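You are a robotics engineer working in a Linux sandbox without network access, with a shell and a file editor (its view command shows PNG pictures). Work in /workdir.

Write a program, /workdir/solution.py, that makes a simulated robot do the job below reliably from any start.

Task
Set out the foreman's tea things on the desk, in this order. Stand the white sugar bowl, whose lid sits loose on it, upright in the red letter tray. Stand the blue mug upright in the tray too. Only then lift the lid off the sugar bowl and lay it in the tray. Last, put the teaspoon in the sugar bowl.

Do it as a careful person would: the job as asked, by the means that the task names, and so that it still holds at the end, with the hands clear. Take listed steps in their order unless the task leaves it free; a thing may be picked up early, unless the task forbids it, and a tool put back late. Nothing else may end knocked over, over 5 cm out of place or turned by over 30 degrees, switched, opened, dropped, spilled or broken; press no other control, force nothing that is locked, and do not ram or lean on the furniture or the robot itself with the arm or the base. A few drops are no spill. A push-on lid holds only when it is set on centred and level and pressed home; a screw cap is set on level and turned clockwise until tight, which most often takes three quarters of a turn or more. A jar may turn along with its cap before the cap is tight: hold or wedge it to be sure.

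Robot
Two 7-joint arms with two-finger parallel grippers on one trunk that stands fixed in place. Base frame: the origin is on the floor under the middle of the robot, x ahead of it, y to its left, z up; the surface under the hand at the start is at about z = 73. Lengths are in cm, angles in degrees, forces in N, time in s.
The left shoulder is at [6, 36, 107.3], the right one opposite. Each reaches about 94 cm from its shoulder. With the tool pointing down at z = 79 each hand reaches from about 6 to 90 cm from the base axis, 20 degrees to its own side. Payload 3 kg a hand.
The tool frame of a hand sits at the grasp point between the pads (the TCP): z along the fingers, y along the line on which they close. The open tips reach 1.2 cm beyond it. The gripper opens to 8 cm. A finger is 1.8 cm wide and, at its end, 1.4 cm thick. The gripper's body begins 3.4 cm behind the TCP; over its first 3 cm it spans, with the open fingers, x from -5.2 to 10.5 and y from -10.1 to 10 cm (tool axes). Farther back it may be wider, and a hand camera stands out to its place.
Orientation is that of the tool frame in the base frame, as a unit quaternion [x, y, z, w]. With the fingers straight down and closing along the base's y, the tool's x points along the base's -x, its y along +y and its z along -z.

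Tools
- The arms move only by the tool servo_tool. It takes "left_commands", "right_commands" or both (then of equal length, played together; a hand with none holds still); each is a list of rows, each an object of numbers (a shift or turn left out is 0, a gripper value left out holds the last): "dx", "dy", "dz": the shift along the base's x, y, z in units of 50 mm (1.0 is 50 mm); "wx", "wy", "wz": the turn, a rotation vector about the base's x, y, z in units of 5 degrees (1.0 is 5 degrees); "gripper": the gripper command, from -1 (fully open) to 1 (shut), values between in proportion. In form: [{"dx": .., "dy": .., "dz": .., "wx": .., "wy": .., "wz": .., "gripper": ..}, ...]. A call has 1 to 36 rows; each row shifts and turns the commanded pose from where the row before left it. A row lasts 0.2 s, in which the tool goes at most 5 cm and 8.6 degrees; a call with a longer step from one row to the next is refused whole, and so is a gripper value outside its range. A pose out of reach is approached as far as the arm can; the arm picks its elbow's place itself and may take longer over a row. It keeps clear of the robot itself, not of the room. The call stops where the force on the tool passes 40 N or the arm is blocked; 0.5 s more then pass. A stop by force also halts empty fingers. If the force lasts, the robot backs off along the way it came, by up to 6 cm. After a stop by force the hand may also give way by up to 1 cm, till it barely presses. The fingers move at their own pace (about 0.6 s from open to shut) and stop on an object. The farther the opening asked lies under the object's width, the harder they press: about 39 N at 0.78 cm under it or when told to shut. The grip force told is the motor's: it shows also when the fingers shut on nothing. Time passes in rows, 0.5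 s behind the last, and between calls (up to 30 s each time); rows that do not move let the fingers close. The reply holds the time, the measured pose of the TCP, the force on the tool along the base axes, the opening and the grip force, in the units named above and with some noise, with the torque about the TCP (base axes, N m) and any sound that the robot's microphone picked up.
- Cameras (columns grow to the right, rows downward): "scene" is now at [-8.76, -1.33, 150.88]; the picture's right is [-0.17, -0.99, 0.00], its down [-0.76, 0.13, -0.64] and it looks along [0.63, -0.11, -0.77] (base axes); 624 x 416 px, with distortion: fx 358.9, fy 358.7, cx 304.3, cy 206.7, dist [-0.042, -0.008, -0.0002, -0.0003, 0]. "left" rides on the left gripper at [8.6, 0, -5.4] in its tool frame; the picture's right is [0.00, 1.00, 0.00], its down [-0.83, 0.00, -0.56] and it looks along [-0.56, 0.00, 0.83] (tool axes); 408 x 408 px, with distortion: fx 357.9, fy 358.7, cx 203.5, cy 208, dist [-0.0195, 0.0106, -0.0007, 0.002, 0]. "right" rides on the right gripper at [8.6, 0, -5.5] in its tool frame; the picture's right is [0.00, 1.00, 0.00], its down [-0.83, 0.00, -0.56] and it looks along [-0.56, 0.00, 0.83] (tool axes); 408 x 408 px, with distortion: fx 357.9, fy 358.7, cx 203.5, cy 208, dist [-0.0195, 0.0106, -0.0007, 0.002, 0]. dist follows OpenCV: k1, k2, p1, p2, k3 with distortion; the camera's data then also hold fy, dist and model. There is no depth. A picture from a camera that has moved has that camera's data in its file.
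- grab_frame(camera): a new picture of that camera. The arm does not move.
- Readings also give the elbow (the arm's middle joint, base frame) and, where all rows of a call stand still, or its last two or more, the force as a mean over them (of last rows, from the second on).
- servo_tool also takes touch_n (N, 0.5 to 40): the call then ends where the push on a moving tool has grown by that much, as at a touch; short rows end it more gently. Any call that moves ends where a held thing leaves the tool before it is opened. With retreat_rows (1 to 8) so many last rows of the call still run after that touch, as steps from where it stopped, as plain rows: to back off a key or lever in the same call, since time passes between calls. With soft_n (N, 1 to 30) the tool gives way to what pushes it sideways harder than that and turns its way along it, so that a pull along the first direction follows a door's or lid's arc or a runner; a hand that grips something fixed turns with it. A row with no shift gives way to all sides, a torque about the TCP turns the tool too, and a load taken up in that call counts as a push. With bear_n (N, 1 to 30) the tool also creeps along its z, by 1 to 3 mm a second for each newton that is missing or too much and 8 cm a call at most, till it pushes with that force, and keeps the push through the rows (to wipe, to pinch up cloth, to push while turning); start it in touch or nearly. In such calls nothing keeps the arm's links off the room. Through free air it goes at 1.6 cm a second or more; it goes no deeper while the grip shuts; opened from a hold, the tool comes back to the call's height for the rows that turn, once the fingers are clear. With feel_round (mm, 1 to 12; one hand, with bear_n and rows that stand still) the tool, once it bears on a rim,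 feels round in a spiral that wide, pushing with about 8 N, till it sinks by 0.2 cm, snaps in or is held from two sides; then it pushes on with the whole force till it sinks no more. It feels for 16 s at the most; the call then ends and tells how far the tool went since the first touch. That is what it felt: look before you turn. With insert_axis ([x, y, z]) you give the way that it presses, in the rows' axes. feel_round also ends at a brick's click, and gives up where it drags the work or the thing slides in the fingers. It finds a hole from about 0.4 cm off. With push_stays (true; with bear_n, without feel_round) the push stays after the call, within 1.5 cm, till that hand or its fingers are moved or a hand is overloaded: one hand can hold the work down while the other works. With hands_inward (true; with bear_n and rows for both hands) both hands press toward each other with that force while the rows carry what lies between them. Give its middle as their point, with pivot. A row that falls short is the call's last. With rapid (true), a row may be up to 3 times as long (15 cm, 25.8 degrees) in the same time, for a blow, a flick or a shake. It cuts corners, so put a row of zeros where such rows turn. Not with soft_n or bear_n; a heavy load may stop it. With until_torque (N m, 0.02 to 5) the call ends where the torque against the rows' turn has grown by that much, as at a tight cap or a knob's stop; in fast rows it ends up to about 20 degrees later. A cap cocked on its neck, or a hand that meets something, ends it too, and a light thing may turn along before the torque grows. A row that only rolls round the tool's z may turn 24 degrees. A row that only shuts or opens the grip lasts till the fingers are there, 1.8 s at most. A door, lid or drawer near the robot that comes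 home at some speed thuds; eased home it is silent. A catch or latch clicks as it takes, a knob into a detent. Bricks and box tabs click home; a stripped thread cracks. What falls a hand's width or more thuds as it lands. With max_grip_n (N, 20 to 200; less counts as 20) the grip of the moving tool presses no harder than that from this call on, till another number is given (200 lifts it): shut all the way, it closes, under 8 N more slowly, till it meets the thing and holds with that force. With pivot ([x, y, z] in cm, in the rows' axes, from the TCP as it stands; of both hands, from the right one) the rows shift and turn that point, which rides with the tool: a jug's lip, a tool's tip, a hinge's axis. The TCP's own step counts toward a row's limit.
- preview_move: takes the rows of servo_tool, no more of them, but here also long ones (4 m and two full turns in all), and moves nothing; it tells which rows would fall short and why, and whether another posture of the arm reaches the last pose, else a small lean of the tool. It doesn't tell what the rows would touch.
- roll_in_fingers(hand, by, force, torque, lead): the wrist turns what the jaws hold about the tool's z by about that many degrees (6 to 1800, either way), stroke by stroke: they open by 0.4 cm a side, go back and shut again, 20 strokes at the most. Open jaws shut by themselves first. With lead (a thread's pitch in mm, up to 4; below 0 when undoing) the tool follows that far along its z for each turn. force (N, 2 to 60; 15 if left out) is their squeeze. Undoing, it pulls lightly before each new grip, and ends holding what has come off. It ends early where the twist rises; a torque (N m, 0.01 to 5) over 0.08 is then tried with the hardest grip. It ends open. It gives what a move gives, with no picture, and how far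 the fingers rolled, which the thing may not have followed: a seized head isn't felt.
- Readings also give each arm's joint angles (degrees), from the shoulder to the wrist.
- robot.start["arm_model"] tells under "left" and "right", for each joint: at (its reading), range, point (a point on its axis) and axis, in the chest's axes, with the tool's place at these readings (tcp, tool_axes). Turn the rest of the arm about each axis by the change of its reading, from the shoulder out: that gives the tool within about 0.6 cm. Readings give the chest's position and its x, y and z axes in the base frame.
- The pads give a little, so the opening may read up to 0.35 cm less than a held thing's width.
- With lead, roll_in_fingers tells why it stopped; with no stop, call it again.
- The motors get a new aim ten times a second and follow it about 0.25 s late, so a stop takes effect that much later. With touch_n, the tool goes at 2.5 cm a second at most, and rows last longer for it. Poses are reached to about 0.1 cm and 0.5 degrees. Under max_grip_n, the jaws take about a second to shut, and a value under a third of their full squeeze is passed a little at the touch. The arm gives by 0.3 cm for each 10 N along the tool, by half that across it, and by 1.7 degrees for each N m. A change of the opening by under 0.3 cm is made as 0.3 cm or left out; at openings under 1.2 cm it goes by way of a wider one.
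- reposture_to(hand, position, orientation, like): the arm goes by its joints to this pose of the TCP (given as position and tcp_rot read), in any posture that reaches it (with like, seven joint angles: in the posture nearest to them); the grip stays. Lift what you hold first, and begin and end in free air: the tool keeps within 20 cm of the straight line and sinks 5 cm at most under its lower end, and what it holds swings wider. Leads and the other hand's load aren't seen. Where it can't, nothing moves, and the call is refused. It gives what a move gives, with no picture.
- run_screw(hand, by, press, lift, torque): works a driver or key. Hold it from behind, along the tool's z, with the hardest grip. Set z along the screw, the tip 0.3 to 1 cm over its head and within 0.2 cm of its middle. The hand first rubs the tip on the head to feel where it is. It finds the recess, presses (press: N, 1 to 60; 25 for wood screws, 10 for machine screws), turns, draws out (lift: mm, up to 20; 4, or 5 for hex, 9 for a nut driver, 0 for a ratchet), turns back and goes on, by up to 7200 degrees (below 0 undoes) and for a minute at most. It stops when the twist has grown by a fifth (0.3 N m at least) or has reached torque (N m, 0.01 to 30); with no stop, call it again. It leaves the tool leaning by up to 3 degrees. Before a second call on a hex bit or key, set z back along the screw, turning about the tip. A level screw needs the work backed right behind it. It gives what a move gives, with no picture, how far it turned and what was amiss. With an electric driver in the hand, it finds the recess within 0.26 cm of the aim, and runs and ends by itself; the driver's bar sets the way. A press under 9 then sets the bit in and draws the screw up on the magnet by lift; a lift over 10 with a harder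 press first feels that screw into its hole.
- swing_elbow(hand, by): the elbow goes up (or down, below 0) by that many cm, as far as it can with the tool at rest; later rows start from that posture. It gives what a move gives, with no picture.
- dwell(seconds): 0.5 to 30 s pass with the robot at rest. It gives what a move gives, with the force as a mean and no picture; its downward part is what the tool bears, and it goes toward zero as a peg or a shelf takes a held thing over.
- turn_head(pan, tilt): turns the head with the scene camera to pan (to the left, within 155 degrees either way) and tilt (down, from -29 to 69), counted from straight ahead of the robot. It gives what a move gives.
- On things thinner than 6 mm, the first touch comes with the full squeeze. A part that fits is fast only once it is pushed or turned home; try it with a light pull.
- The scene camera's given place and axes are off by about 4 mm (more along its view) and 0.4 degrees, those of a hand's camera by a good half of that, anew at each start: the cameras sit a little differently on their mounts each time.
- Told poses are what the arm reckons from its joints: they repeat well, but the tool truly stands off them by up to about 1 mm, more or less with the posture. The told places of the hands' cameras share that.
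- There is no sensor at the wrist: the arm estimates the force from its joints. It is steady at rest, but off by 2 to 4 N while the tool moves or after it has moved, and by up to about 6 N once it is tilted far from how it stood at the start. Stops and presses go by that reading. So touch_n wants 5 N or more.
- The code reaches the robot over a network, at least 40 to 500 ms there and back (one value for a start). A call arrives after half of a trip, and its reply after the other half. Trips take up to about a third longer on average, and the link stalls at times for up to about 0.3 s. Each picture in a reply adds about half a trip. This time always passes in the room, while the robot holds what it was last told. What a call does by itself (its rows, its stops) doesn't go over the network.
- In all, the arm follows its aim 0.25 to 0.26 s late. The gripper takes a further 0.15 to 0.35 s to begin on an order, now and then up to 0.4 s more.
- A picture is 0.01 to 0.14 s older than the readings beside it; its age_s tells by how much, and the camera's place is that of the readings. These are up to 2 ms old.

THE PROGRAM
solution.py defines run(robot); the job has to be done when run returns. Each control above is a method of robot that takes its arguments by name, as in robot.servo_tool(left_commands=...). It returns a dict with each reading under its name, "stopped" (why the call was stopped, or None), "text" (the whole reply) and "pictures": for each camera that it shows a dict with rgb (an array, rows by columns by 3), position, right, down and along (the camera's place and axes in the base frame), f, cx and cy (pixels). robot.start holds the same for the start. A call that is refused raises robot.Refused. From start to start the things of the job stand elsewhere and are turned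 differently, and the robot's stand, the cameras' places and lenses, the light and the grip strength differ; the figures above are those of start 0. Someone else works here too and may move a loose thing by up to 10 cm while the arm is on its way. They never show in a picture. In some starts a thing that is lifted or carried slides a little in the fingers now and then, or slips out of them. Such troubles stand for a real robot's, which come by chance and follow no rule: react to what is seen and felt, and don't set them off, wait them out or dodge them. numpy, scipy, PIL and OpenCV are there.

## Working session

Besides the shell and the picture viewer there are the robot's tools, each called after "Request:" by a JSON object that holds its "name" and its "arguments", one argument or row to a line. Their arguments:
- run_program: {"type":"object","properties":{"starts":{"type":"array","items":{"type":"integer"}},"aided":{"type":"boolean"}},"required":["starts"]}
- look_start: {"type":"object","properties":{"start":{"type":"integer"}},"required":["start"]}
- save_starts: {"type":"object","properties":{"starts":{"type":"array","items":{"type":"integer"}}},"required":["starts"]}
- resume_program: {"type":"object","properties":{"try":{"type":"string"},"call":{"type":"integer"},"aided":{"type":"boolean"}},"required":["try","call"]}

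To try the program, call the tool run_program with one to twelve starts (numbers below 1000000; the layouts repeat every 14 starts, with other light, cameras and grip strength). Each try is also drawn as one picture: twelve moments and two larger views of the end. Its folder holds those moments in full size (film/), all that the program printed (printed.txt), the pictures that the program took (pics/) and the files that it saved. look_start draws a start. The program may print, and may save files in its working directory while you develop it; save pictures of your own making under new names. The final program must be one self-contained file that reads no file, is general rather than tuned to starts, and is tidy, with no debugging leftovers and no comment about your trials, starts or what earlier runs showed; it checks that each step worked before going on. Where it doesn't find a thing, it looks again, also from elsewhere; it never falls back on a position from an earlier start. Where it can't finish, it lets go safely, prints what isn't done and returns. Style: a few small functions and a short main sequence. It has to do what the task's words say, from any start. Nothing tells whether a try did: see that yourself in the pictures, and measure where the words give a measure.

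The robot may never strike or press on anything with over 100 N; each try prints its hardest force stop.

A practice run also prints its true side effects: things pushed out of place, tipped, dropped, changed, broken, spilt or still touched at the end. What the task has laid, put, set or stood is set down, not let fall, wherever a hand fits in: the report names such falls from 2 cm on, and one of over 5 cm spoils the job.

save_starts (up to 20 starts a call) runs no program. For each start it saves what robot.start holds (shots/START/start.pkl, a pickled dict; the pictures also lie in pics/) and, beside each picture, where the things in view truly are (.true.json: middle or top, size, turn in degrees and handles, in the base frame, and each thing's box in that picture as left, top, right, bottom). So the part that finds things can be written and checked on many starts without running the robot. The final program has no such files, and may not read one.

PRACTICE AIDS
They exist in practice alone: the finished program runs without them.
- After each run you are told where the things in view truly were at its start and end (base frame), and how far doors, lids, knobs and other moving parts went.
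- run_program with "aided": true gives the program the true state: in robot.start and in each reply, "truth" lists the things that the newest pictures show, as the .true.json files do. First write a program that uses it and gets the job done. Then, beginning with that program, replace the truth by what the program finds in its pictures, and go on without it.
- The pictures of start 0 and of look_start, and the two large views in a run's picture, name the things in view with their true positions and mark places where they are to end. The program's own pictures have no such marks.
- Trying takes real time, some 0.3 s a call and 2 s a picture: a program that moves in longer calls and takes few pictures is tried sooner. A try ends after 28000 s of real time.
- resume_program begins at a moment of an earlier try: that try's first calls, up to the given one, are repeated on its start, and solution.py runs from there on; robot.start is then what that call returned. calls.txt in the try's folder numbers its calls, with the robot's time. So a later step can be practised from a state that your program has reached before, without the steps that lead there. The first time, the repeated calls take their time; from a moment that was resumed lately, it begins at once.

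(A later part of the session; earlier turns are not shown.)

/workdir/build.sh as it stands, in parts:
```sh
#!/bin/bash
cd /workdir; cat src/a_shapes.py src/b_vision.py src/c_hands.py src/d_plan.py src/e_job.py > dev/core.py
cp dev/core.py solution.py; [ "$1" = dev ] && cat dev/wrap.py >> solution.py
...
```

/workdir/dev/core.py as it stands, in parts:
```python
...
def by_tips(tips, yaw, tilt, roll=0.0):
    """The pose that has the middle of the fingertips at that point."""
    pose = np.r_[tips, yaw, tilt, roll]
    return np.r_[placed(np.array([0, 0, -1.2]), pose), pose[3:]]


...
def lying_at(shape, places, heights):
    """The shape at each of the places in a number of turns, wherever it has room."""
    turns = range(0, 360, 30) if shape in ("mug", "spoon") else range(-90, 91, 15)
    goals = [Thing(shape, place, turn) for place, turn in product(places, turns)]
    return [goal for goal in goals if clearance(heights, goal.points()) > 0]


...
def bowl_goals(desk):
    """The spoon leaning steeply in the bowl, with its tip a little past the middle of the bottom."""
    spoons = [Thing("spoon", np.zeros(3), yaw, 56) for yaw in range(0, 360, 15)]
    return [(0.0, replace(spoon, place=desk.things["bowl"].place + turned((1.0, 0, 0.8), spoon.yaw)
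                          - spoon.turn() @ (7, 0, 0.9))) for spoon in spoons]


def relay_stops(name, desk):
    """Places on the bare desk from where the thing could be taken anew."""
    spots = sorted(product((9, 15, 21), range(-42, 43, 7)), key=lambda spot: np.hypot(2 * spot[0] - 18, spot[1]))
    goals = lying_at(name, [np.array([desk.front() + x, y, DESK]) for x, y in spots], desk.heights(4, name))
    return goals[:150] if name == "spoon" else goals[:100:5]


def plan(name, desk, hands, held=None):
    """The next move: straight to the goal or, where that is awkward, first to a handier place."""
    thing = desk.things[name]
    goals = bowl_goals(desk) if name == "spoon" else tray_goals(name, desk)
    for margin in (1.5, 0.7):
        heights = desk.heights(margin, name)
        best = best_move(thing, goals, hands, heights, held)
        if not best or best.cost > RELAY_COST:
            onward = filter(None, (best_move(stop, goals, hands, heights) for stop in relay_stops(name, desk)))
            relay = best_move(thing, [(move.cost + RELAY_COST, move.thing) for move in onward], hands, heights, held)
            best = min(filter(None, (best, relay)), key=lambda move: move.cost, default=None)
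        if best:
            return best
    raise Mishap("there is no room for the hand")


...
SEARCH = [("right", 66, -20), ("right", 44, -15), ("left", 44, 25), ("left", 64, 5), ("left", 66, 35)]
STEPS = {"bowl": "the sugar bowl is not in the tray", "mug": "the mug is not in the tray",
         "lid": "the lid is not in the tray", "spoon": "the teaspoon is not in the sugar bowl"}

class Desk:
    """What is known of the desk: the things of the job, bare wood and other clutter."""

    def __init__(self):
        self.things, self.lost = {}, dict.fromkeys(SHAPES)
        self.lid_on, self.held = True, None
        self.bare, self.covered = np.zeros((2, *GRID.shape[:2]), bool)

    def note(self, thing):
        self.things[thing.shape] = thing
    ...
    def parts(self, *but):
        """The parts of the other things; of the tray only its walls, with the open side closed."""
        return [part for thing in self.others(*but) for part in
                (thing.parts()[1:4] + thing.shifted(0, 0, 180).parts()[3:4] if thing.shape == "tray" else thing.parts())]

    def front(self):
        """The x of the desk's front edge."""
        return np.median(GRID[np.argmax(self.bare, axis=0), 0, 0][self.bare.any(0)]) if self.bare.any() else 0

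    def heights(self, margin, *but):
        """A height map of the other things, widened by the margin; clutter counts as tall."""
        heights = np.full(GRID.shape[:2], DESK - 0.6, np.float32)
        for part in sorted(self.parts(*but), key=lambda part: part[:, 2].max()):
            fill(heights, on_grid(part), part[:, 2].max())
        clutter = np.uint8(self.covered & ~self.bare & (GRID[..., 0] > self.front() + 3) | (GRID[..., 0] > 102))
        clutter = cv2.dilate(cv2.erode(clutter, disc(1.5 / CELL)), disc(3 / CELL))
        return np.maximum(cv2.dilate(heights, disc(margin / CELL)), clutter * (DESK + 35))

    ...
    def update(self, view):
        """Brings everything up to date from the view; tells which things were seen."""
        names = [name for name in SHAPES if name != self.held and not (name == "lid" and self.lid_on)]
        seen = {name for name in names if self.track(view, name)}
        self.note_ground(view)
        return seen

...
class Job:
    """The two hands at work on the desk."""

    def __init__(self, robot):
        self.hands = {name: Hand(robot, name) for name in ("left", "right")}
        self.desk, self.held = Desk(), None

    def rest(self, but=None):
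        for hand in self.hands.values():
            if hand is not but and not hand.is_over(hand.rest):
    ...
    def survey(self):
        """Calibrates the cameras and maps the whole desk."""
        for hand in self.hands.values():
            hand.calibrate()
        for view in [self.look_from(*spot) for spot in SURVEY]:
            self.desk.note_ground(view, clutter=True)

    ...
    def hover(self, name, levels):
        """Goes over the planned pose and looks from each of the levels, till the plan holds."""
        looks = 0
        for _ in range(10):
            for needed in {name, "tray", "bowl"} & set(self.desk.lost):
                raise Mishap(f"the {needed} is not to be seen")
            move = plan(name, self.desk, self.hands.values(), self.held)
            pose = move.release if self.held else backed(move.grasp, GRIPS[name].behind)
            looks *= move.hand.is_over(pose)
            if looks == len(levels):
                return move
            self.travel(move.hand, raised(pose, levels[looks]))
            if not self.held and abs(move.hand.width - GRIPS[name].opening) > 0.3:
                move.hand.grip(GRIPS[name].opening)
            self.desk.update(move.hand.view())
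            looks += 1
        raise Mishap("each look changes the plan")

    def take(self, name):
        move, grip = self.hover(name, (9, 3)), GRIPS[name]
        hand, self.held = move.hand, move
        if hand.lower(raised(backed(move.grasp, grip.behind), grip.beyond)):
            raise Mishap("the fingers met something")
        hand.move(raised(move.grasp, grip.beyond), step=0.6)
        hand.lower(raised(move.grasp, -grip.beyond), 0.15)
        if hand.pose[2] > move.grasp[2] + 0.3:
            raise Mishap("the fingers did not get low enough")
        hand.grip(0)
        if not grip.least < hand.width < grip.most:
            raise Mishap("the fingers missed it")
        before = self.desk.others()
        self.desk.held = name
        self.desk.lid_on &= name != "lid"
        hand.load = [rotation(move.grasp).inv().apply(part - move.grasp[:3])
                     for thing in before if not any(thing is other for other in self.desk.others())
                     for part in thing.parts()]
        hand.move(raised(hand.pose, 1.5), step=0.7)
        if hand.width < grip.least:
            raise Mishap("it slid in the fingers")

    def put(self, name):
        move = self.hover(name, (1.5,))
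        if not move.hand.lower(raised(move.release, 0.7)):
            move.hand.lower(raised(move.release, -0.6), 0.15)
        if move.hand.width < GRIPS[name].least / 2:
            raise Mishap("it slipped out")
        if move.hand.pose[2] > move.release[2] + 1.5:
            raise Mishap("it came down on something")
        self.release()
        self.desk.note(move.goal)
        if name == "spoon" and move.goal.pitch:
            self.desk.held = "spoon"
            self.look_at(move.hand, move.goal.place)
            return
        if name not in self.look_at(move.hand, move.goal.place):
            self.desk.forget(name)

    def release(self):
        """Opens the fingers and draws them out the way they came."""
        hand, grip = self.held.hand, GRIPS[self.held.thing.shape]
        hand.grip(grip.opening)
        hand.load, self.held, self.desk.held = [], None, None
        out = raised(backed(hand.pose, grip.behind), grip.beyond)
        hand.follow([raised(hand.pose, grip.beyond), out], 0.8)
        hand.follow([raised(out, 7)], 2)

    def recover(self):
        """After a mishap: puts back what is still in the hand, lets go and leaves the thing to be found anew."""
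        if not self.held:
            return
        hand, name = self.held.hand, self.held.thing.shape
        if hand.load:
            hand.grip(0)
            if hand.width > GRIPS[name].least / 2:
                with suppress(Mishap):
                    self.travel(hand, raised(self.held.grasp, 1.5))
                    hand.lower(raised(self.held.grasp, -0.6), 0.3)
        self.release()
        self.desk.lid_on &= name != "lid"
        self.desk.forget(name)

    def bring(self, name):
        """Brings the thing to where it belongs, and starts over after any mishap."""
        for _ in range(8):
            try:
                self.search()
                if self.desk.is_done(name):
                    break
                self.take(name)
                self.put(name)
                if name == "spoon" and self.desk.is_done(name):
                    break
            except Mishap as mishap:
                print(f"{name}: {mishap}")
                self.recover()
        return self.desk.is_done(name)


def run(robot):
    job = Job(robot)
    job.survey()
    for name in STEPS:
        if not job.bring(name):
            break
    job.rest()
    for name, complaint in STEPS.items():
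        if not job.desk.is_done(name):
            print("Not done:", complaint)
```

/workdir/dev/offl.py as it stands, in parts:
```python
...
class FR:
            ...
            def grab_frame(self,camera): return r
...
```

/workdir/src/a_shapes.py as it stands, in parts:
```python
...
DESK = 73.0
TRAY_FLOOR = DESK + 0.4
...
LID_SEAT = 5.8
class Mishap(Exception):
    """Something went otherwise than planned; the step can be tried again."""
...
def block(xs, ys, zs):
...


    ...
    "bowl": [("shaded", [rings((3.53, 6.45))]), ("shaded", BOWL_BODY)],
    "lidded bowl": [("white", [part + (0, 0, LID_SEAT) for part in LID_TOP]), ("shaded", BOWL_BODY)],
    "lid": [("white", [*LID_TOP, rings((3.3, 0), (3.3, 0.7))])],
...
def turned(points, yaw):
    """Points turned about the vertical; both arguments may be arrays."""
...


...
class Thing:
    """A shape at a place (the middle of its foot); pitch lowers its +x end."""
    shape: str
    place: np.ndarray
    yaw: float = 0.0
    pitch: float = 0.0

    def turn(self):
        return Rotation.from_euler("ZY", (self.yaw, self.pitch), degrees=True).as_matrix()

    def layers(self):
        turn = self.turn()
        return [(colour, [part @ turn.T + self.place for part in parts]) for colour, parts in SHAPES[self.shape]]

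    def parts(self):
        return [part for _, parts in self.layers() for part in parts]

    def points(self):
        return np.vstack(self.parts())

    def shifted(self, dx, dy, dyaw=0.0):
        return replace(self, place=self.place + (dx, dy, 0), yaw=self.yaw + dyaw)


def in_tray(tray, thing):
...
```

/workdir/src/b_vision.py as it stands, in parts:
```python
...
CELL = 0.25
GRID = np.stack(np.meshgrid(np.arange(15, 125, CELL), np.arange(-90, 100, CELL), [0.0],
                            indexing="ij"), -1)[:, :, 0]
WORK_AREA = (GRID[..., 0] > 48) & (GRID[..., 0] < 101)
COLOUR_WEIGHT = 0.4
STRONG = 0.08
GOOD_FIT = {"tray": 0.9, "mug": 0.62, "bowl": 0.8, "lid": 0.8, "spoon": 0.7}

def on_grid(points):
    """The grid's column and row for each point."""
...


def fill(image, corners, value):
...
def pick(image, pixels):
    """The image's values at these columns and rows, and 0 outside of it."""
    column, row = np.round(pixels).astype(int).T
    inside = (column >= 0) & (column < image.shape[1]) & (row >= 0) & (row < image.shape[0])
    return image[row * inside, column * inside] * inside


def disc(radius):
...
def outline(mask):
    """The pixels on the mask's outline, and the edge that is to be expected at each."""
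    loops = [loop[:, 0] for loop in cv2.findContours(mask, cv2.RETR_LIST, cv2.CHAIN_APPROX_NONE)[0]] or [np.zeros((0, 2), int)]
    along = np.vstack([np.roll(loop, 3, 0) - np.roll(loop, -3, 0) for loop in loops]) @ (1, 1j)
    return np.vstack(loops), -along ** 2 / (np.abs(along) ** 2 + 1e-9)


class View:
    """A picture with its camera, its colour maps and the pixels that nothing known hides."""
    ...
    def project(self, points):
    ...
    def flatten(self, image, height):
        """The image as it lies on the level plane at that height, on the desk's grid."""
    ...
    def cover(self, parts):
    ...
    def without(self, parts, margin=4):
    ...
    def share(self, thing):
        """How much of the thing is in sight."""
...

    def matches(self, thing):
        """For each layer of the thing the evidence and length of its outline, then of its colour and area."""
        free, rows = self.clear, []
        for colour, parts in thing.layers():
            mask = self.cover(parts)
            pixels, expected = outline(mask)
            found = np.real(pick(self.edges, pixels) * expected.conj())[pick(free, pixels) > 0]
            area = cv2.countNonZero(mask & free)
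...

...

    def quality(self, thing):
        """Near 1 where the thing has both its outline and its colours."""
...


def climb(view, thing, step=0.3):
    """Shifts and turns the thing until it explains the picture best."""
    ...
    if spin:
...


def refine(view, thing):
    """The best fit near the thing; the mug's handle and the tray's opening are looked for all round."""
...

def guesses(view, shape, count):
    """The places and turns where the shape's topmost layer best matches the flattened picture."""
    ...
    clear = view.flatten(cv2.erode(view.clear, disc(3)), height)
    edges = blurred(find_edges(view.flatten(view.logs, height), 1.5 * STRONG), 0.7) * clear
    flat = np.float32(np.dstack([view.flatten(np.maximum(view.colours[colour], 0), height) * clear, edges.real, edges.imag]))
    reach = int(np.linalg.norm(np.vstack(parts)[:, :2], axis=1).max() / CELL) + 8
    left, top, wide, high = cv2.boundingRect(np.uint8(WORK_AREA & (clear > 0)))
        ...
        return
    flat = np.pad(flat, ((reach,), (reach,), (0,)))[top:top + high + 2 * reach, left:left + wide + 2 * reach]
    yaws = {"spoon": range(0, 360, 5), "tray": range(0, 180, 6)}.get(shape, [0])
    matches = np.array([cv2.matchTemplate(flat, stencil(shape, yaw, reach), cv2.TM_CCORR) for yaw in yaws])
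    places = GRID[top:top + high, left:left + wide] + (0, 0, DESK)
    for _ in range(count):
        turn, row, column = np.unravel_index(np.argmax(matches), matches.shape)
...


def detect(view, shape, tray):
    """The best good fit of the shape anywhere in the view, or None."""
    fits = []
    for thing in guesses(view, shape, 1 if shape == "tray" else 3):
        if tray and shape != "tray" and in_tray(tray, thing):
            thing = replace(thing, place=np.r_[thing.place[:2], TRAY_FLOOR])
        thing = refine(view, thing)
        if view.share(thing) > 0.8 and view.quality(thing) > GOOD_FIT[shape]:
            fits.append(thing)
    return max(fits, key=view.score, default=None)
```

```bash
cd /workdir && grep -h STOP runs/008*/log.txt | sed 's/.*STOP//' | cut -c1-60 | sort | uniq -c | sort -rn | head; python3 - <<'EOF'
s=open('src/a_shapes.py').read()
s=s.replace('''    """A shape at a place (the middle of its foot); pitch lowers its +x end."""
    shape: str
    place: np.ndarray
    yaw: float = 0.0
    pitch: float = 0.0

''','''    """A shape at a place (the middle of its foot); pitch lowers its +x end."""
    shape: str
    place: np.ndarray
    yaw: float = 0.0
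    pitch: float = 0.0
    seen_from: float = np.inf

    @property
    def name(self):
        return self.shape.split()[-1]

''')
s=s.rstrip()+'\n'
open('src/a_shapes.py','w').write(s)

s=open('src/b_vision.py').read()
s='\n\n'+s.lstrip()
s=s.replace('''COLOUR_WEIGHT = 0.4
STRONG = 0.08
GOOD_FIT = {"tray": 0.9, "mug": 0.62, "bowl": 0.8, "lid": 0.8, "spoon": 0.7}''','''GOOD_FIT = {"tray": 0.8, "mug": 0.8, "bowl": 0.6, "lid": 0.8, "spoon": 0.6}''')
s=s.replace('1.5 * STRONG','0.12').replace('STRONG','0.08').replace('COLOUR_WEIGHT','0.4')
s=s.replace('''    column, row = np.round(pixels).astype(int).T
''','''    column, row = np.moveaxis(np.round(pixels).astype(np.int32), -1, 0)
''')
s=s.replace('''    loops = [loop[:, 0] for loop in cv2.findContours(mask, cv2.RETR_LIST, cv2.CHAIN_APPROX_NONE)[0]] or [np.zeros((0, 2), int)]
''','''    loops = [loop[:, 0] for loop in cv2.findContours(mask, cv2.RETR_LIST, cv2.CHAIN_APPROX_NONE)[0]]
    loops.append(np.zeros((0, 2), int))
''')
s=s.replace('''    def matches(self''','''    def distance(self, thing):
        return np.linalg.norm(thing.place - self.eye)

    def matches(self''')
a=s.index('    def quality'); b=s.index('def climb')
s=s[:a]+'''    def unrest(self, thing):
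        """How full of edges the ground round the thing is."""
        mask, scale = self.cover(thing.parts()), self.focal[0] / self.distance(thing)
        ring = cv2.dilate(mask, disc(2 * scale)) - cv2.dilate(mask, disc(0.7 * scale))
        return cv2.mean(np.abs(self.edges), ring & self.clear)[0]

    def quality(self, thing):
        """Above 0 where the thing has its outline and its colours; a flat spoon also needs calm ground round it."""
        edge, length, colour, area = self.matches(thing).T
        quality = edge.sum() / (length.sum() + 1) + np.min(colour / (area + 1)) / 4 - GOOD_FIT[thing.name]
        if thing.shape == "spoon" and not thing.pitch:
            quality -= 4 * max(self.unrest(thing) - 0.35, 0)
        return quality


'''+s[b:]
s=s.replace('''    flat = np.float32(np.dstack([view.flatten(np.maximum(view.colours[colour], 0), height) * clear, edges.real, edges.imag]))
''','''    tint = view.flatten(np.maximum(view.colours[colour], 0), height) * clear
''').replace('''    flat = np.pad(flat, ((reach,), (reach,), (0,)))[top:top + high + 2 * reach, left:left + wide + 2 * reach]
''','''    flat = np.pad(np.float32(np.dstack([tint, edges.real, edges.imag])), ((reach,), (reach,), (0,)))
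    flat = flat[top:top + high + 2 * reach, left:left + wide + 2 * reach]
''').replace('def guesses(view, shape, count):','def guesses(view, shape):').replace('for _ in range(count):','for _ in range(1 if shape == "tray" else 3):')
a=s.index('def detect')
s=s[:a]+'''def detect(view, shape, tray):
    """Fits of the shape anywhere in the view, standing on the desk or in the tray."""
    for thing in guesses(view, shape):
        if tray and shape != "tray" and in_tray(tray, thing):
            thing = replace(thing, place=np.r_[thing.place[:2], TRAY_FLOOR])
        thing = refine(view, thing)
        if view.share(thing) > (0.6 if shape == "tray" else 0.8):
            yield thing


def leaning_spoon(view, bowl):
    """The best fit of a spoon that rests in the bowl."""
    spoons = [Thing("spoon", bowl.place + turned((-3.4, 0, 5.35), yaw), yaw, 48) for yaw in range(0, 360, 3)]
    return climb(view, max(spoons, key=view.score))
'''
open('src/b_vision.py','w').write(s)
EOF
cat > src/c_hands.py <<'EOF'


# ---------------------------------------------------------------- the hands

DOWN = Rotation.from_euler("y", 180, degrees=True)
HAND_BODY = [block((-3.1, 3.1), (-10.3, 10.3), (-10.5, -3.4)), block((-5.2, -3), (-2, 2), (-8.3, -4.5)),
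             block((3, 8), (-2.2, 2.2), (-9, -6)), block((8, 10.5), (-2.2, 2.2), (-8, -4.9)),
             block((-4.5, 4.5), (-4.5, 4.5), (-30, -11))]


def rotation(poses):
    return Rotation.from_euler("ZYX", poses[..., 3:] * (1, -1, 1), degrees=True) * DOWN


def placed(points, poses):
    """Points of the tool frame in the base frame, for one pose or a list of them."""
    return points @ rotation(poses).inv().as_matrix() + poses[..., None, :3]


def fingers(opening):
    return [block((-half, half), (side * opening / 2, side * (opening / 2 + thick)), span)
            for side in (-1, 1) for half, thick, span in ((0.9, 1.8, (-1, 1.2)), (1.1, 2.9, (-3.4, -1)))]


def hand_points(opening):
    """Points that fill the hand and the room that its fingers sweep, in the tool frame."""
    swept = [np.vstack(fingers(opening)[i::2]) for i in (0, 1)]
    spans = [zip(part.min(0), part.max(0), (1.6, 1.6, 7)) for part in swept + HAND_BODY]
    return np.vstack([block(*(np.linspace(a, b, int((b - a) / gap) + 2) for a, b, gap in span)) for span in spans])


def raised(poses, by):
    return poses + (0, 0, by, 0, 0, 0)


def backed(poses, by):
    """The poses shifted level towards the camera's side."""
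    return np.concatenate([poses[..., :3] + turned((-by, 0, 0), poses[..., 3]), poses[..., 3:]], -1)


def withdrawn(pose, by):
    """The pose drawn back along the fingers."""
    return np.r_[placed(np.array([[0, 0, -by]]), pose)[0], pose[3:]]


def apart(poses, pose):
    """How unlike the poses are but for their height; below 1 they count as the same."""
    gap = np.abs(poses - pose)
    return np.hypot(gap[..., 0], gap[..., 1]) / 2 + gap[..., 3:].sum(-1) / 20


def in_steps(corners, step):
    """Poses along the corners, at most that many cm and 7 degrees apart."""
    poses = [corners[0]]
    for a, b in zip(corners, corners[1:]):
        count = max(np.linalg.norm((b - a)[:3]) / step, np.abs(b - a)[3:].sum() / 7)
        poses += list(np.linspace(a, b, int(np.ceil(count - 1e-6)) + 1)[1:])
    return np.array(poses)


class Hand:
    """One arm with its gripper and camera; load holds the parts of what it carries."""

    def __init__(self, robot, name):
        self.robot, self.name, self.side = robot, name, 1 if name == "left" else -1
        self.shoulder = np.array([6, 36 * self.side, 107.3])
        self.rest = np.array([35, 48 * self.side, 108, 0, 0, 0.0])
        self.reading, self.load, self.sideways = robot.start, [], 0.0
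        self.pose, self.aim, self.failed = self.measured(), self.rest, []

    @property
    def width(self):
        return self.reading[self.name + "_grip_width"]

    def measured(self):
        turn = Rotation.from_quat(self.reading[self.name + "_tcp_rot"]) * DOWN.inv()
        angles = turn.as_euler("ZYX", degrees=True) * (1, -1, 1)
        return self.unwound(np.r_[self.reading[self.name + "_position"], angles])

    def twist(self, poses):
        """How far the wrist is turned from the middle of its range."""
        x, y, _ = np.moveaxis(poses[..., :3] - self.shoulder, -1, 0)
        return poses[..., 3] - np.degrees(np.arctan2(y, x)) + 45 * self.side

    def unwound(self, poses):
        return poses - np.multiply.outer(np.round(self.twist(poses) / 360), (0, 0, 0, 360, 0, 0))

    def strain(self, poses):
        """A cost for each pose that grows near the arm's limits, and is endless beyond them."""
        axis = rotation(poses).apply((0, 0, 1))
        flange = poses[:, :3] - 20.7 * axis - self.shoulder
        outward = flange - axis * np.sum(flange * axis, 1, keepdims=True)
        wrist = flange - 8.8 * outward / np.linalg.norm(outward, axis=1, keepdims=True)
        span, level = np.linalg.norm(wrist, axis=1), np.linalg.norm(wrist[:, :2], axis=1)
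        forearm = np.arccos(np.clip((476 + span ** 2) / (78.6 * span), -1, 1)) - np.arctan2(wrist[:, 2], level)
        tool = np.arctan2(-axis[:, 2], np.sum(axis[:, :2] * wrist[:, :2], 1) / level)
        bend, twist, tilt = np.degrees(tool - forearm) - 12, np.abs(self.twist(poses)), np.abs(poses[:, 4])
        cost = ((np.maximum(span - 62, 0) / 4) ** 2 + (np.maximum(18 - bend, 0) / 8) ** 2
                + (twist / 140) ** 4 + (tilt / 30) ** 4 + tilt / 40)
        return np.where((span < 70.8) & (twist < 152) & (tilt < 42), cost, np.inf)

    def habit(self, poses):
        """A small cost for leaving the pose aimed at, and a large one for poses that went wrong."""
        return np.minimum(apart(poses, self.aim) / 4, 0.6) + sum(4 * (apart(poses, bad) < 1) for bad in self.failed)

    def send(self, rows, **options):
        self.reading = self.robot.servo_tool(**{self.name + "_commands": rows}, **options)
        return self.reading["stopped"]

    def follow(self, poses, step=4.5, **options):
        """Goes through the poses; tells why it stopped, or None."""
        way = in_steps([self.pose, *poses], step)
        turns = rotation(way)
        rows = [dict(zip(("dx", "dy", "dz", "wx", "wy", "wz"), map(float, np.r_[
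            way[i + 1, :3] - way[i, :3], (turns[i + 1] * turns[i].inv()).as_rotvec(degrees=True)] / 5)))
            for i in range(len(way) - 1)]
        for first in range(0, len(rows), 36):
            stopped = self.send(rows[first:first + 36], **options)
            if stopped:
                self.pose = self.measured()
                return stopped
        self.pose = way[-1]
        if np.linalg.norm((self.measured() - self.pose)[:3]) > 0.8:
            self.pose = self.measured()
            return "the arm fell short"
        return None

    def move(self, *poses, step=4.5):
        stopped = self.follow(poses, step)
        if stopped:
            raise Mishap(stopped)

    def lower(self, pose, step=0.5):
        """Lines up over the pose and goes down to it; tells whether a touch ended that."""
        self.move(raised(pose, self.pose[2] - pose[2]))
        return self.follow([pose], step, touch_n=6) is not None

    def grip(self, opening):
        self.send([{"gripper": float(1 - opening / 4)}, {}, {}, {}])

    def view(self):
        picture = self.robot.grab_frame(camera=self.name)["pictures"][self.name]
        view, pose = View(picture, self.sideways), self.measured()
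        view = view.without([placed(part, pose) for part in fingers(self.width)], 14)
        return view.without([placed(part, pose) for part in self.load], 18)

    def calibrate(self):
        """Finds how far the camera sits to the side, from where it sees the shut pads."""
        self.grip(0)
        view = self.view()
        spot = placed(np.array([[0.9, 0, 0.3]]), self.measured())[0]
        column, row = view.project(spot)
        slope = np.gradient(np.log(view.rgb[int(row) - 8:int(row) + 9, :, 1].mean(0) + 4))
        pixel = np.arange(len(slope))
        offsets, reach = np.arange(-25, 25, 0.25), np.arange(28, 48, 0.5)
        mirror = [np.sum(np.maximum(-np.interp(column + o - reach, pixel, slope), 0)
                         * np.maximum(np.interp(column + o + reach, pixel, slope), 0)) for o in offsets]
        self.sideways -= offsets[np.argmax(mirror)] * ((spot - view.eye) @ view.axes[2]) / view.focal[0]
        self.grip(8)
EOF
cat > src/d_plan.py <<'EOF'


# ---------------------------------------------------------------- planning

def by_tips(tips, yaw, tilt):
    """The pose that has the middle of the fingertips at that point."""
    return withdrawn(np.r_[tips, yaw, tilt, 0.0], 1.2)


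# The hand's poses on each thing, in the thing's own frame.
HOLDS = {
    "bowl": [by_tips((0, 0, 5.15 + tilt / 150), 0, tilt) for tilt in (0, 10, 20, 28)],
    "lid": [by_tips((0, 0, 2.2 + tilt / 150), 0, tilt) for tilt in (0, 10, 20, 28)],
    "mug": [by_tips(turned((3.7, 0, 6.5 + tilt / 29), at), at + side, tilt)
            for at, side, tilt in product(range(60, 301, 20), (-90, 90), (0, 15, 25, 35))],
    "spoon": [by_tips((along, 0, 0.9 * np.sin(np.radians(abs(tilt)))), flip, tilt)
              for along, flip, tilt in product((-2, 1, -3.5), (0, 180), (0, 22, -30, -40))],
}
# The opening to come with, how far behind the thing the fingers go down, how far they feel
# beyond the grasp for the bowl's shoulder or the desk, the widths of a sound hold, and how
# far the hand may be turned from a hold: a spoon then swings into line as the fingers shut.
Grip = namedtuple("Grip", "opening behind beyond least most skews")
GRIPS = {"bowl": Grip(8.0, 2.6, 0.4, 7.72, 8.0, range(0, 360, 15)),
         "lid": Grip(4.6, 0, 0, 1.4, 2.3, range(0, 360, 15)),
         "mug": Grip(3.6, 0, 0, 0.2, 1.1, [0]),
         "spoon": Grip(8.0, 0, 0.4, 0.2, 1.2, [0, -20, 20, -40, 40, -55, 55, -66, 66])}
Move = namedtuple("Move", "cost hand thing hold grasp goal release")
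RELAY_COST = 5.0


def holding(name, things):
    """The hand's pose for each of the things (rows) in each of the holds (columns)."""
    holds = np.array(HOLDS[name])
    poses = [np.c_[holds[:, :3] @ thing.turn().T + thing.place, holds[:, 3] + thing.yaw,
                   holds[:, 4] - thing.pitch * np.cos(np.radians(holds[:, 3])), holds[:, 5]] for thing in things]
    return np.reshape(poses, (-1, len(holds), 6))


def clearance(heights, points):
    """How high each set of points is, at the least, above what stands under it."""
    return np.min(points[..., 2] - pick(heights, on_grid(points)), axis=-1)


def pose_costs(hand, poses, grip, maps):
    """What each pose costs the hand; maps holds height maps, each with the cost of running into it."""
    listed = hand.unwound(poses.reshape(-1, 6))
    if not len(listed):
        return poses[..., 0]
    costs = hand.strain(listed) + hand.habit(listed)
    body = hand_points(grip.opening)
    for by, batch in product({0, grip.behind}, range(0, len(listed), 1000)):
        near = batch + np.flatnonzero(np.isfinite(costs[batch:batch + 1000]))
        if len(near):
            points = placed(body, backed(listed[near], by))
            costs[near] += sum(np.where(clearance(heights, points) > 0.4, 0, cost) for cost, heights in maps)
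    return costs.reshape(poses.shape[:-1])


def grasps(thing, heights):
    """Poses to take the thing in, for each skew (rows) and hold (columns), and the cost of swinging it."""
    skews = np.array(GRIPS[thing.name].skews, float)[:, None]
    poses = holding(thing.name, [thing]) + skews[..., None] * (0, 0, 0, 1, 0, 0)
    if thing.name != "spoon":
        return poses, 0.0
    pivots = poses[..., None, :3]
    swung = turned(thing.points() - pivots, skews[..., None]) + pivots
    return poses, np.where((clearance(heights, swung) > 0) | (skews == 0), (skews / 25) ** 2, np.inf)


def lying_at(shape, places, heights):
    """The shape at each of the places in a number of turns, wherever it has room."""
    things = [Thing(shape, place, turn) for place, turn in product(places, range(0, 360, 20))]
    return [thing for thing in things if clearance(heights, thing.points()) > 0]


def tray_goals(thing, desk):
    """Free places in the tray with their costs: best in a corner and well away from what stands there."""
    tray, is_lid = desk.things["tray"], thing.name == "lid"
    others = [other.place for other in desk.others(thing.name, "tray")]
    spots = product((-6, -3, 0, 3, 6), range(-10, 11, 4)) if is_lid else product((-5.4, 0, 5.4), (-9.6, 0, 9.6))
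    places = [tray.place + turned((x, y, TRAY_FLOOR - DESK), tray.yaw) for x, y in spots]

    def cost(place):
        crowding = sum(max(15 - np.linalg.norm((place - other)[:2]), 0) for other in others) / 5
        return crowding + (not is_lid) * (11 - np.linalg.norm((place - tray.place)[:2])) / 3

    goals = lying_at(thing.shape, places, desk.heights(1.8, thing.name))
    return goals, [cost(goal.place) for goal in goals]


def bowl_goals(desk):
    """The spoon leaning steeply in the bowl, with its tip a little past the middle of the bottom."""
    spoons = [Thing("spoon", np.zeros(3), yaw, 56) for yaw in range(0, 360, 15)]
    return [replace(spoon, place=desk.things["bowl"].place + turned((1.0, 0, 0.8), spoon.yaw)
                    - spoon.turn() @ (7, 0, 0.9)) for spoon in spoons], [0.0] * len(spoons)


def relay_stops(thing, desk):
    """Places on the bare desk from where the thing could be taken anew."""
    spots = sorted(product((9, 15, 21), range(-42, 43, 7)), key=lambda spot: np.hypot(2 * spot[0] - 18, spot[1]))
    places = [np.array([desk.front() + x, y, DESK]) for x, y in spots]
    stops = lying_at(thing.shape, places, desk.heights(4, thing.name))
    return stops[:210:4] if thing.name == "mug" else stops[:240]


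def plan(name, desk, hands, held=None):
    """The cheapest next move: straight to the goal or, where that is awkward, first to a handier place."""
    thing, grip = held.thing if held else desk.pieces(name)[name], GRIPS[name]
    maps = [(2.0, desk.heights(1.5, name)), (np.inf, desk.heights(0.7, name))]
    goals, goal_costs = bowl_goals(desk) if name == "spoon" else tray_goals(thing, desk)
    ends = goals + relay_stops(thing, desk)
    releases, (starts, swing) = holding(name, ends), grasps(thing, maps[1][1])
    puts = np.array([pose_costs(hand, releases, grip, maps) for hand in hands])
    finish = np.min(puts[:, :len(goals)] + np.c_[goal_costs], axis=1, keepdims=True, initial=np.inf)
    onward = np.min(puts[:, len(goals):] + finish, axis=(0, 2)) + RELAY_COST
    puts += np.c_[np.r_[goal_costs, onward] + [np.linalg.norm(end.place - thing.place) / 40 for end in ends]]
    if held:
        takes = np.full((len(hands), 1, len(HOLDS[name])), np.inf)
        takes[hands.index(held.hand), 0, held.hold] = 0
    else:
        takes = np.array([pose_costs(hand, starts, grip, maps) + swing for hand in hands])
    costs = takes.min(1) + puts.min(1, initial=np.inf)
    side, hold = np.unravel_index(np.argmin(costs), costs.shape)
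    if np.isinf(costs[side, hold]):
        raise Mishap("there is no room for the hand")
    hand, skew, end = hands[side], np.argmin(takes[side, :, hold]), np.argmin(puts[side, :, hold])
    return Move(costs[side, hold], hand, thing, hold, hand.unwound(starts[skew, hold]),
                ends[end], hand.unwound(releases[end, hold]))


def route(hand, end, heights):
    """Poses to the end, or above it, that keep the hand and its load clear of everything."""
    points = np.vstack([hand_points(hand.width), *hand.load])
    gap, step = (2.6, 2.4) if hand.load else (2.5, 4.0)
    drawn_back = [np.r_[min(pose[0], 66), pose[1:]] for pose in (hand.pose, end)]
    ways = [in_steps(corners, step) for corners in ([hand.pose, end], [hand.pose, *drawn_back, end])]
    for way in ways:
        need = way[:, 2] + gap - clearance(heights, placed(points, way))
        away = step * np.abs(np.subtract.outer(np.arange(len(way)), np.arange(len(way))))
        way[:, 2] = np.maximum(way[:, 2], np.max(need - np.maximum(away - step, 0), axis=1))
    return min(ways, key=lambda way: way[:, 2].max() + len(way) / 2)
EOF
cat > src/e_job.py <<'EOF'


# ---------------------------------------------------------------- the desk and the job

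SURVEY = [("left", 54, 45), ("left", 54, 15), ("right", 54, -10), ("right", 54, -35)]
SEARCH = [("right", 66, -20), ("right", 44, -15), ("left", 44, 25), ("left", 64, 5), ("left", 66, 35)]
STEPS = {"bowl": "the sugar bowl is not in the tray", "mug": "the mug is not in the tray",
         "lid": "the lid is not in the tray", "spoon": "the teaspoon is not in the sugar bowl"}


class Desk:
    """What is known of the desk: the things of the job, bare wood and other clutter."""

    def __init__(self):
        self.things, self.lost = {}, dict.fromkeys(("tray", "mug", "bowl", "spoon"))
        self.bare, self.covered = np.zeros((2, *GRID.shape[:2]), bool)

    def note(self, thing):
        self.things[thing.name] = thing
        self.lost.pop(thing.name, None)
        if thing.shape == "lidded bowl":
            self.lost.pop("lid", None)

    def forget(self, name, place):
        self.things.pop(name, None)
        self.lost[name] = place

    def pieces(self, *names):
        """The things; where the lid is named and sits on the bowl, these are two."""
        bowl = self.things.get("bowl")
        if "lid" in names and bowl and bowl.shape == "lidded bowl":
            return {**self.things, "bowl": replace(bowl, shape="bowl"), "lid": Thing("lid", bowl.place + (0, 0, LID_SEAT))}
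        return self.things

    def others(self, *but):
        return [thing for name, thing in self.pieces(*but).items() if name not in but]

    def parts(self, *but):
        """The parts of the other things; of the tray only its walls, with the open side closed."""
        return [part for thing in self.others(*but) for part in
                (thing.parts()[1:4] + thing.shifted(0, 0, 180).parts()[3:4] if thing.shape == "tray" else thing.parts())]

    def front(self):
        """The x of the desk's front edge."""
        return np.median(GRID[np.argmax(self.bare, axis=0), 0, 0][self.bare.any(0)]) if self.bare.any() else 0

    def heights(self, margin, *but):
        """A height map of the other things, widened by the margin; clutter counts as tall."""
        heights = np.full(GRID.shape[:2], DESK - 0.6, np.float32)
        for part in sorted(self.parts(*but), key=lambda part: part[:, 2].max()):
            fill(heights, on_grid(part), part[:, 2].max())
        clutter = np.uint8(self.covered & ~self.bare & (GRID[..., 0] > self.front() + 3) | (GRID[..., 0] > 102))
        clutter = cv2.dilate(cv2.erode(clutter, disc(1.5 / CELL)), disc(3 / CELL))
        return np.maximum(cv2.dilate(heights, disc(margin / CELL)), clutter * np.float32(DESK + 35))

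    def note_ground(self, view, clutter=False):
        clear = view.without([part for thing in self.others() for part in thing.parts()], 8).clear
        self.bare |= view.flatten(view.colours["wood"] * clear, DESK) > 0.9
        self.covered |= clutter & (view.flatten((1 - view.colours["wood"]) * clear, DESK) > 0.9)

    def shapes(self, name):
        """The shapes that the thing may have now."""
        known = self.things.get(name)
        if name != "bowl" or "lid" in self.things:
            return [name]
        return [known.shape] if known and "lid" not in self.lost else ["lidded bowl", "bowl"]

    def track(self, view, name, share):
        """Fits the thing anew where that share of it should be in sight, and forgets it if it isn't there."""
        view = view.without(self.parts(name) if name == "spoon" else self.parts(name, "tray"))
        known = self.things.get(name)
        if known and (view.share(known) < share or view.distance(known) > max(45, known.seen_from)):
            return False
        fits = [refine(view, replace(known, shape=shape)) for shape in self.shapes(name) if known]
        if name == "spoon" or max(map(view.quality, fits), default=0) < 0.15:
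            fits += [fit for shape in self.shapes(name) for fit in detect(view, shape, self.things.get("tray"))]
        best = max((fit for fit in fits if view.quality(fit) > 0), key=view.score, default=None)
        if best:
            self.note(replace(best, seen_from=view.distance(best)))
        elif known:
            self.forget(name, known.place)
        return best is not None

    def spot_spoon_in_bowl(self, view):
        bowl = self.things.get("bowl")
        view = view.without(self.parts("spoon", "bowl", "tray"))
        if bowl and bowl.shape == "bowl" and view.share(bowl) > 0.9 and view.distance(bowl) < 60:
            spoon = leaning_spoon(view, bowl)
            if view.share(spoon) > 0.7 and view.quality(spoon) > 0:
                self.note(spoon)
                return True
        return False

    def update(self, view, target=None):
        """Brings everything up to date from the view; tells which things were seen."""
        seen = set()
        for name in ("tray", "mug", "bowl", "lid", "spoon"):
            if name == "spoon" and (name in self.lost or self.is_done(name)) and self.spot_spoon_in_bowl(view):
                seen.add(name)
            elif (name in self.things or name in self.lost) and self.track(view, name, 0.35 if name == target else 0.7):
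                seen.add(name)
        self.note_ground(view)
        return seen

    def is_done(self, name):
        if name == "spoon":
            return name in self.things and self.things[name].pitch > 0
        return name in self.things and "tray" in self.things and in_tray(self.things["tray"], self.things[name])


class Job:
    """The two hands at work on the desk."""

    def __init__(self, robot):
        self.hands = {name: Hand(robot, name) for name in ("left", "right")}
        self.desk, self.busy = Desk(), None

    def go(self, hand, pose):
        """Takes the hand over everything known, and high enough for a thing that is lost."""
        heights = np.maximum(self.desk.heights(2.5), DESK + 10 if self.desk.lost and not hand.load else 0)
        hand.move(*route(hand, hand.unwound(pose), heights))

    def rest(self, but=None):
        for hand in self.hands.values():
            if hand is not but and apart(hand.pose, hand.rest) > 1:
                hand.aim = hand.rest
                self.go(hand, hand.rest)

    def travel(self, hand, pose):
        self.rest(but=hand)
        self.go(hand, pose)

    def look_from(self, side, x, y):
        self.travel(self.hands[side], np.array([x, y, DESK + 43, 0, 0, 0]))
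        view = self.hands[side].view()
        self.desk.update(view)
        return view

    def look_at(self, hand, place):
        x, y, _ = place - hand.shoulder
        yaw = np.degrees(np.arctan2(y, x))
        over = hand.shoulder + turned((min(np.hypot(x, y) - 7, 72), 0, 0), yaw)
        self.travel(hand, np.r_[over[:2], DESK + 25, yaw, 0, 0])
        return self.desk.update(hand.view())

    def survey(self):
        """Calibrates the cameras and maps the whole desk."""
        for hand in self.hands.values():
            hand.calibrate()
        for view in [self.look_from(*spot) for spot in SURVEY]:
            self.desk.note_ground(view, clutter=True)

    def search(self):
        """Looks for what is lost: where it last was, then all over the desk."""
        for name, place in list(self.desk.lost.items()):
            if name in self.desk.lost and place is not None:
                self.look_at(self.hands["left" if place[1] > 0 else "right"], place)
        for spot in SURVEY + SEARCH:
            if self.desk.lost:
                self.look_from(*spot)

    def hover(self, name, held=None):
        """Plans the move, goes over its next pose and looks, till the plan holds from close by."""
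        looks, ignored = 0, set(self.desk.lost) - {name, "tray", "bowl"}
        target = "bowl" if name == ("spoon" if held else "lid") and "lid" not in self.desk.things or held else name
        for _ in range(10):
            for lost in set(self.desk.lost) - ignored:
                raise Mishap(f"the {lost} is not to be seen")
            move = plan(name, self.desk, list(self.hands.values()), held)
            hand, pose, grip = move.hand, move.release if held else move.grasp, GRIPS[name]
            looks *= apart(pose, hand.aim) < 1
            hand.aim, entry = pose, backed(pose, grip.behind)
            spots = [raised(pose, 2.5)] if held else [withdrawn(entry, 10), raised(entry, 3)]
            if looks == len(spots):
                return move
            self.travel(hand, spots[looks])
            if not held and abs(hand.width - grip.opening) > 0.3:
                hand.grip(grip.opening)
            self.desk.update(hand.view(), target)
            looks += 1
        raise Mishap("each look changes the plan")

    def take(self, name):
        move = self.busy = self.hover(name)
        hand, grip, hold = move.hand, GRIPS[name], HOLDS[name][move.hold]
        if hand.lower(raised(backed(move.grasp, grip.behind), grip.beyond)):
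            raise Mishap("the fingers met something")
        hand.move(raised(move.grasp, grip.beyond), step=0.6)
        hand.lower(raised(move.grasp, -grip.beyond), 0.15)
        if hand.pose[2] > move.grasp[2] + 0.3:
            raise Mishap("the fingers did not get low enough")
        hand.grip(0)
        if not grip.least < hand.width < grip.most:
            raise Mishap("the fingers missed it")
        self.desk.things = {other.name: other for other in self.desk.others(name)}
        hand.load = [rotation(hold).inv().apply(part - hold[:3]) for part in Thing(move.thing.shape, np.zeros(3)).parts()]
        hand.move(raised(hand.pose, 1.5), step=0.7)
        if hand.width < grip.least:
            raise Mishap("it slid in the fingers")

    def put(self, name):
        """Sets the thing down by touch; tells whether a look then shows it where it belongs."""
        move = self.hover(name, self.busy)
        move.hand.lower(raised(move.release, -0.6), 0.2)
        if move.hand.width < GRIPS[name].least * 0.9:
            raise Mishap("it slipped out")
        if move.hand.pose[2] > move.release[2] + 3:
            raise Mishap("it came down on something")
        self.release()
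        self.desk.note(move.goal)
        if name not in self.look_at(move.hand, move.goal.place):
            self.desk.forget(name, move.goal.place)
        return self.desk.is_done(name)

    def release(self):
        """Opens the fingers and draws them out the way they came."""
        hand, grip = self.busy.hand, GRIPS[self.busy.thing.name]
        hand.grip(grip.opening)
        hand.load, self.busy = [], None
        out = raised(backed(hand.pose, grip.behind), grip.beyond)
        hand.follow([raised(hand.pose, grip.beyond), out], 0.8)
        hand.follow([raised(out, 7)], 2)

    def recover(self):
        """After a mishap: puts back what is still in the hand, lets go and leaves the thing to be found anew."""
        for hand in self.hands.values():
            hand.failed.append(hand.aim)
        if not self.busy:
            return
        hand, name = self.busy.hand, self.busy.thing.name
        if hand.load:
            hand.grip(0)
            if hand.width > GRIPS[name].least / 2:
                with suppress(Mishap):
                    self.travel(hand, raised(self.busy.grasp, 2.5))
                    hand.lower(raised(self.busy.grasp, -0.6), 0.2)
        self.desk.things = {other.name: other for other in self.desk.others(name)}
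        self.desk.forget(name, hand.pose[:3])
        self.release()

    def bring(self, name):
        """Brings the thing to where it belongs, and starts over after any mishap."""
        for _ in range(8):
            try:
                self.search()
                if name == "spoon" and self.desk.is_done(name):
                    break
                self.take(name)
                if self.put(name):
                    break
            except Mishap as mishap:
                print(f"{name}: {mishap}")
                self.recover()
        return self.desk.is_done(name)


def run(robot):
    job = Job(robot)
    try:
        job.survey()
        for name in STEPS:
            if not job.bring(name):
                break
        job.rest()
    except Mishap as mishap:
        print(mishap)
    for name, complaint in STEPS.items():
        if not job.desk.is_done(name):
            print("Not done:", complaint)
EOF
cat dev/offp.py dev/offl.py
```

```text
      5  stopped in row 9 (right hand): the force on the tool change
      4  stopped in row 8 (right hand): the force on the tool change
      3  stopped in row 9 (left hand): the force on the tool changed
      3  stopped in row 7 (left hand): the force on the tool changed
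      3  stopped in row 6 (left hand): the force on the tool changed
      2  stopped in row 8 (left hand): the force on the tool changed
      2  stopped in row 7 (right hand): the force on the tool change
      2  stopped in row 5 (left hand): the force on the tool changed
      1  stopped in row 9 (right hand): the held thing left the tool
      1  stopped in row 6 (right hand): the held thing left the tool
from offl import *
def sim(d,verbose=True):
    job=Job(FR()); job.desk=d; tot=[]
    for name in STEPS:
        for k in range(4):
            t0=time.time()
            try: m=plan(name,d,job.hands.values())
            except Mishap as e: print('   FAIL',name,e); return None
            if verbose: print(f'   {name:5s} {m.hand.name:5s} c={m.cost:4.1f} g={np.round(m.grasp).astype(int).tolist()} r={np.round(m.release).astype(int).tolist()} {time.time()-t0:.1f}s')
            d.lid_on&=name!='lid'; d.note(m.goal); tot.append((name,m.cost))
            if d.is_done(name): break
        else: print('   LOOP',name); return None
    return tot
if __name__=='__main__':
    for s in map(int,sys.argv[1:]):
        d=pickle.load(open(f'/workdir/dev/desk{s}.pkl','rb')); print(s); sim(d)
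import sys,pickle,time
sys.path.insert(0,'/workdir/dev')
from core import *
def true_thing(T,shape):
    n={'tray':'letter tray','mug':'mug','bowl':'sugar bowl','lid':'sugar bowl lid','spoon':'teaspoon'}[shape]
    t=T[n]; p=np.r_[t['centre'][:2],t['foot_top_z'][0]]
    if shape=='mug': p=p-turned((1.9,0,0),t['yaw'])
    return Thing(shape,p,t['yaw'])
class FR:
    start={'left_position':[35,48,108],'right_position':[35,-48,108],'left_tcp_rot':[0,1,0,0],'right_tcp_rot':[0,1,0,0],'left_grip_width':8,'right_grip_width':8}
def survey(s,verbose=True):
    T=pickle.load(open(f'/workdir/runs/006_start{s}/truth.pkl','rb'))
    d=Desk(); vs=[]
    for n in ('l0','l1','r0','r1'):
        r=pickle.load(open(f'/workdir/runs/006_start{s}/g_{n}.pkl','rb'))
        class R2(FR):
            def grab_frame(self,camera): return r
        R2.start=dict(FR.start); hn='left' if n[0]=='l' else 'right'; R2.start[hn+'_position']=[54,{'l0':45,'l1':15,'r0':-10,'r1':-35}[n],116]; h=Hand(R2(),hn); t0=time.time(); v=h.view(); vs.append(v)
        seen=d.update(v); line=f'{s:2d} {n} {time.time()-t0:.1f}s'
        for k in sorted(seen):
            t=d.things[k]; tt=true_thing(T,k); e=t.place-tt.place
            line+=f' | {k} {v.without(d.parts(k,"tray")).quality(t):.2f} {e[0]:.1f} {e[1]:.1f} {(t.yaw-tt.yaw+180)%360-180 if k!="bowl" else 0:.0f}'
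        if verbose: print(line,list(d.lost))
    for v in vs: d.note_ground(v,True)
    return d,T
if __name__=='__main__':
    ims=[]
    for s in map(int,sys.argv[1:]):
        d,T=survey(s)
        pickle.dump(d,open(f'/workdir/dev/desk{s}.pkl','wb'))
        h=d.heights(0.1); im=np.dstack([np.clip((h-72)*20,0,255),d.bare*90,(h>100)*255]).astype(np.uint8)[::-1,::-1]
        ims.append(cv2.resize(im,None,fx=.66,fy=.66))
    while len(ims)%3: ims.append(ims[0]*0)
    cv2.imwrite('/workdir/dev/v.png',np.vstack([np.hstack(ims[i:i+3]) for i in range(0,len(ims),3)]))
```

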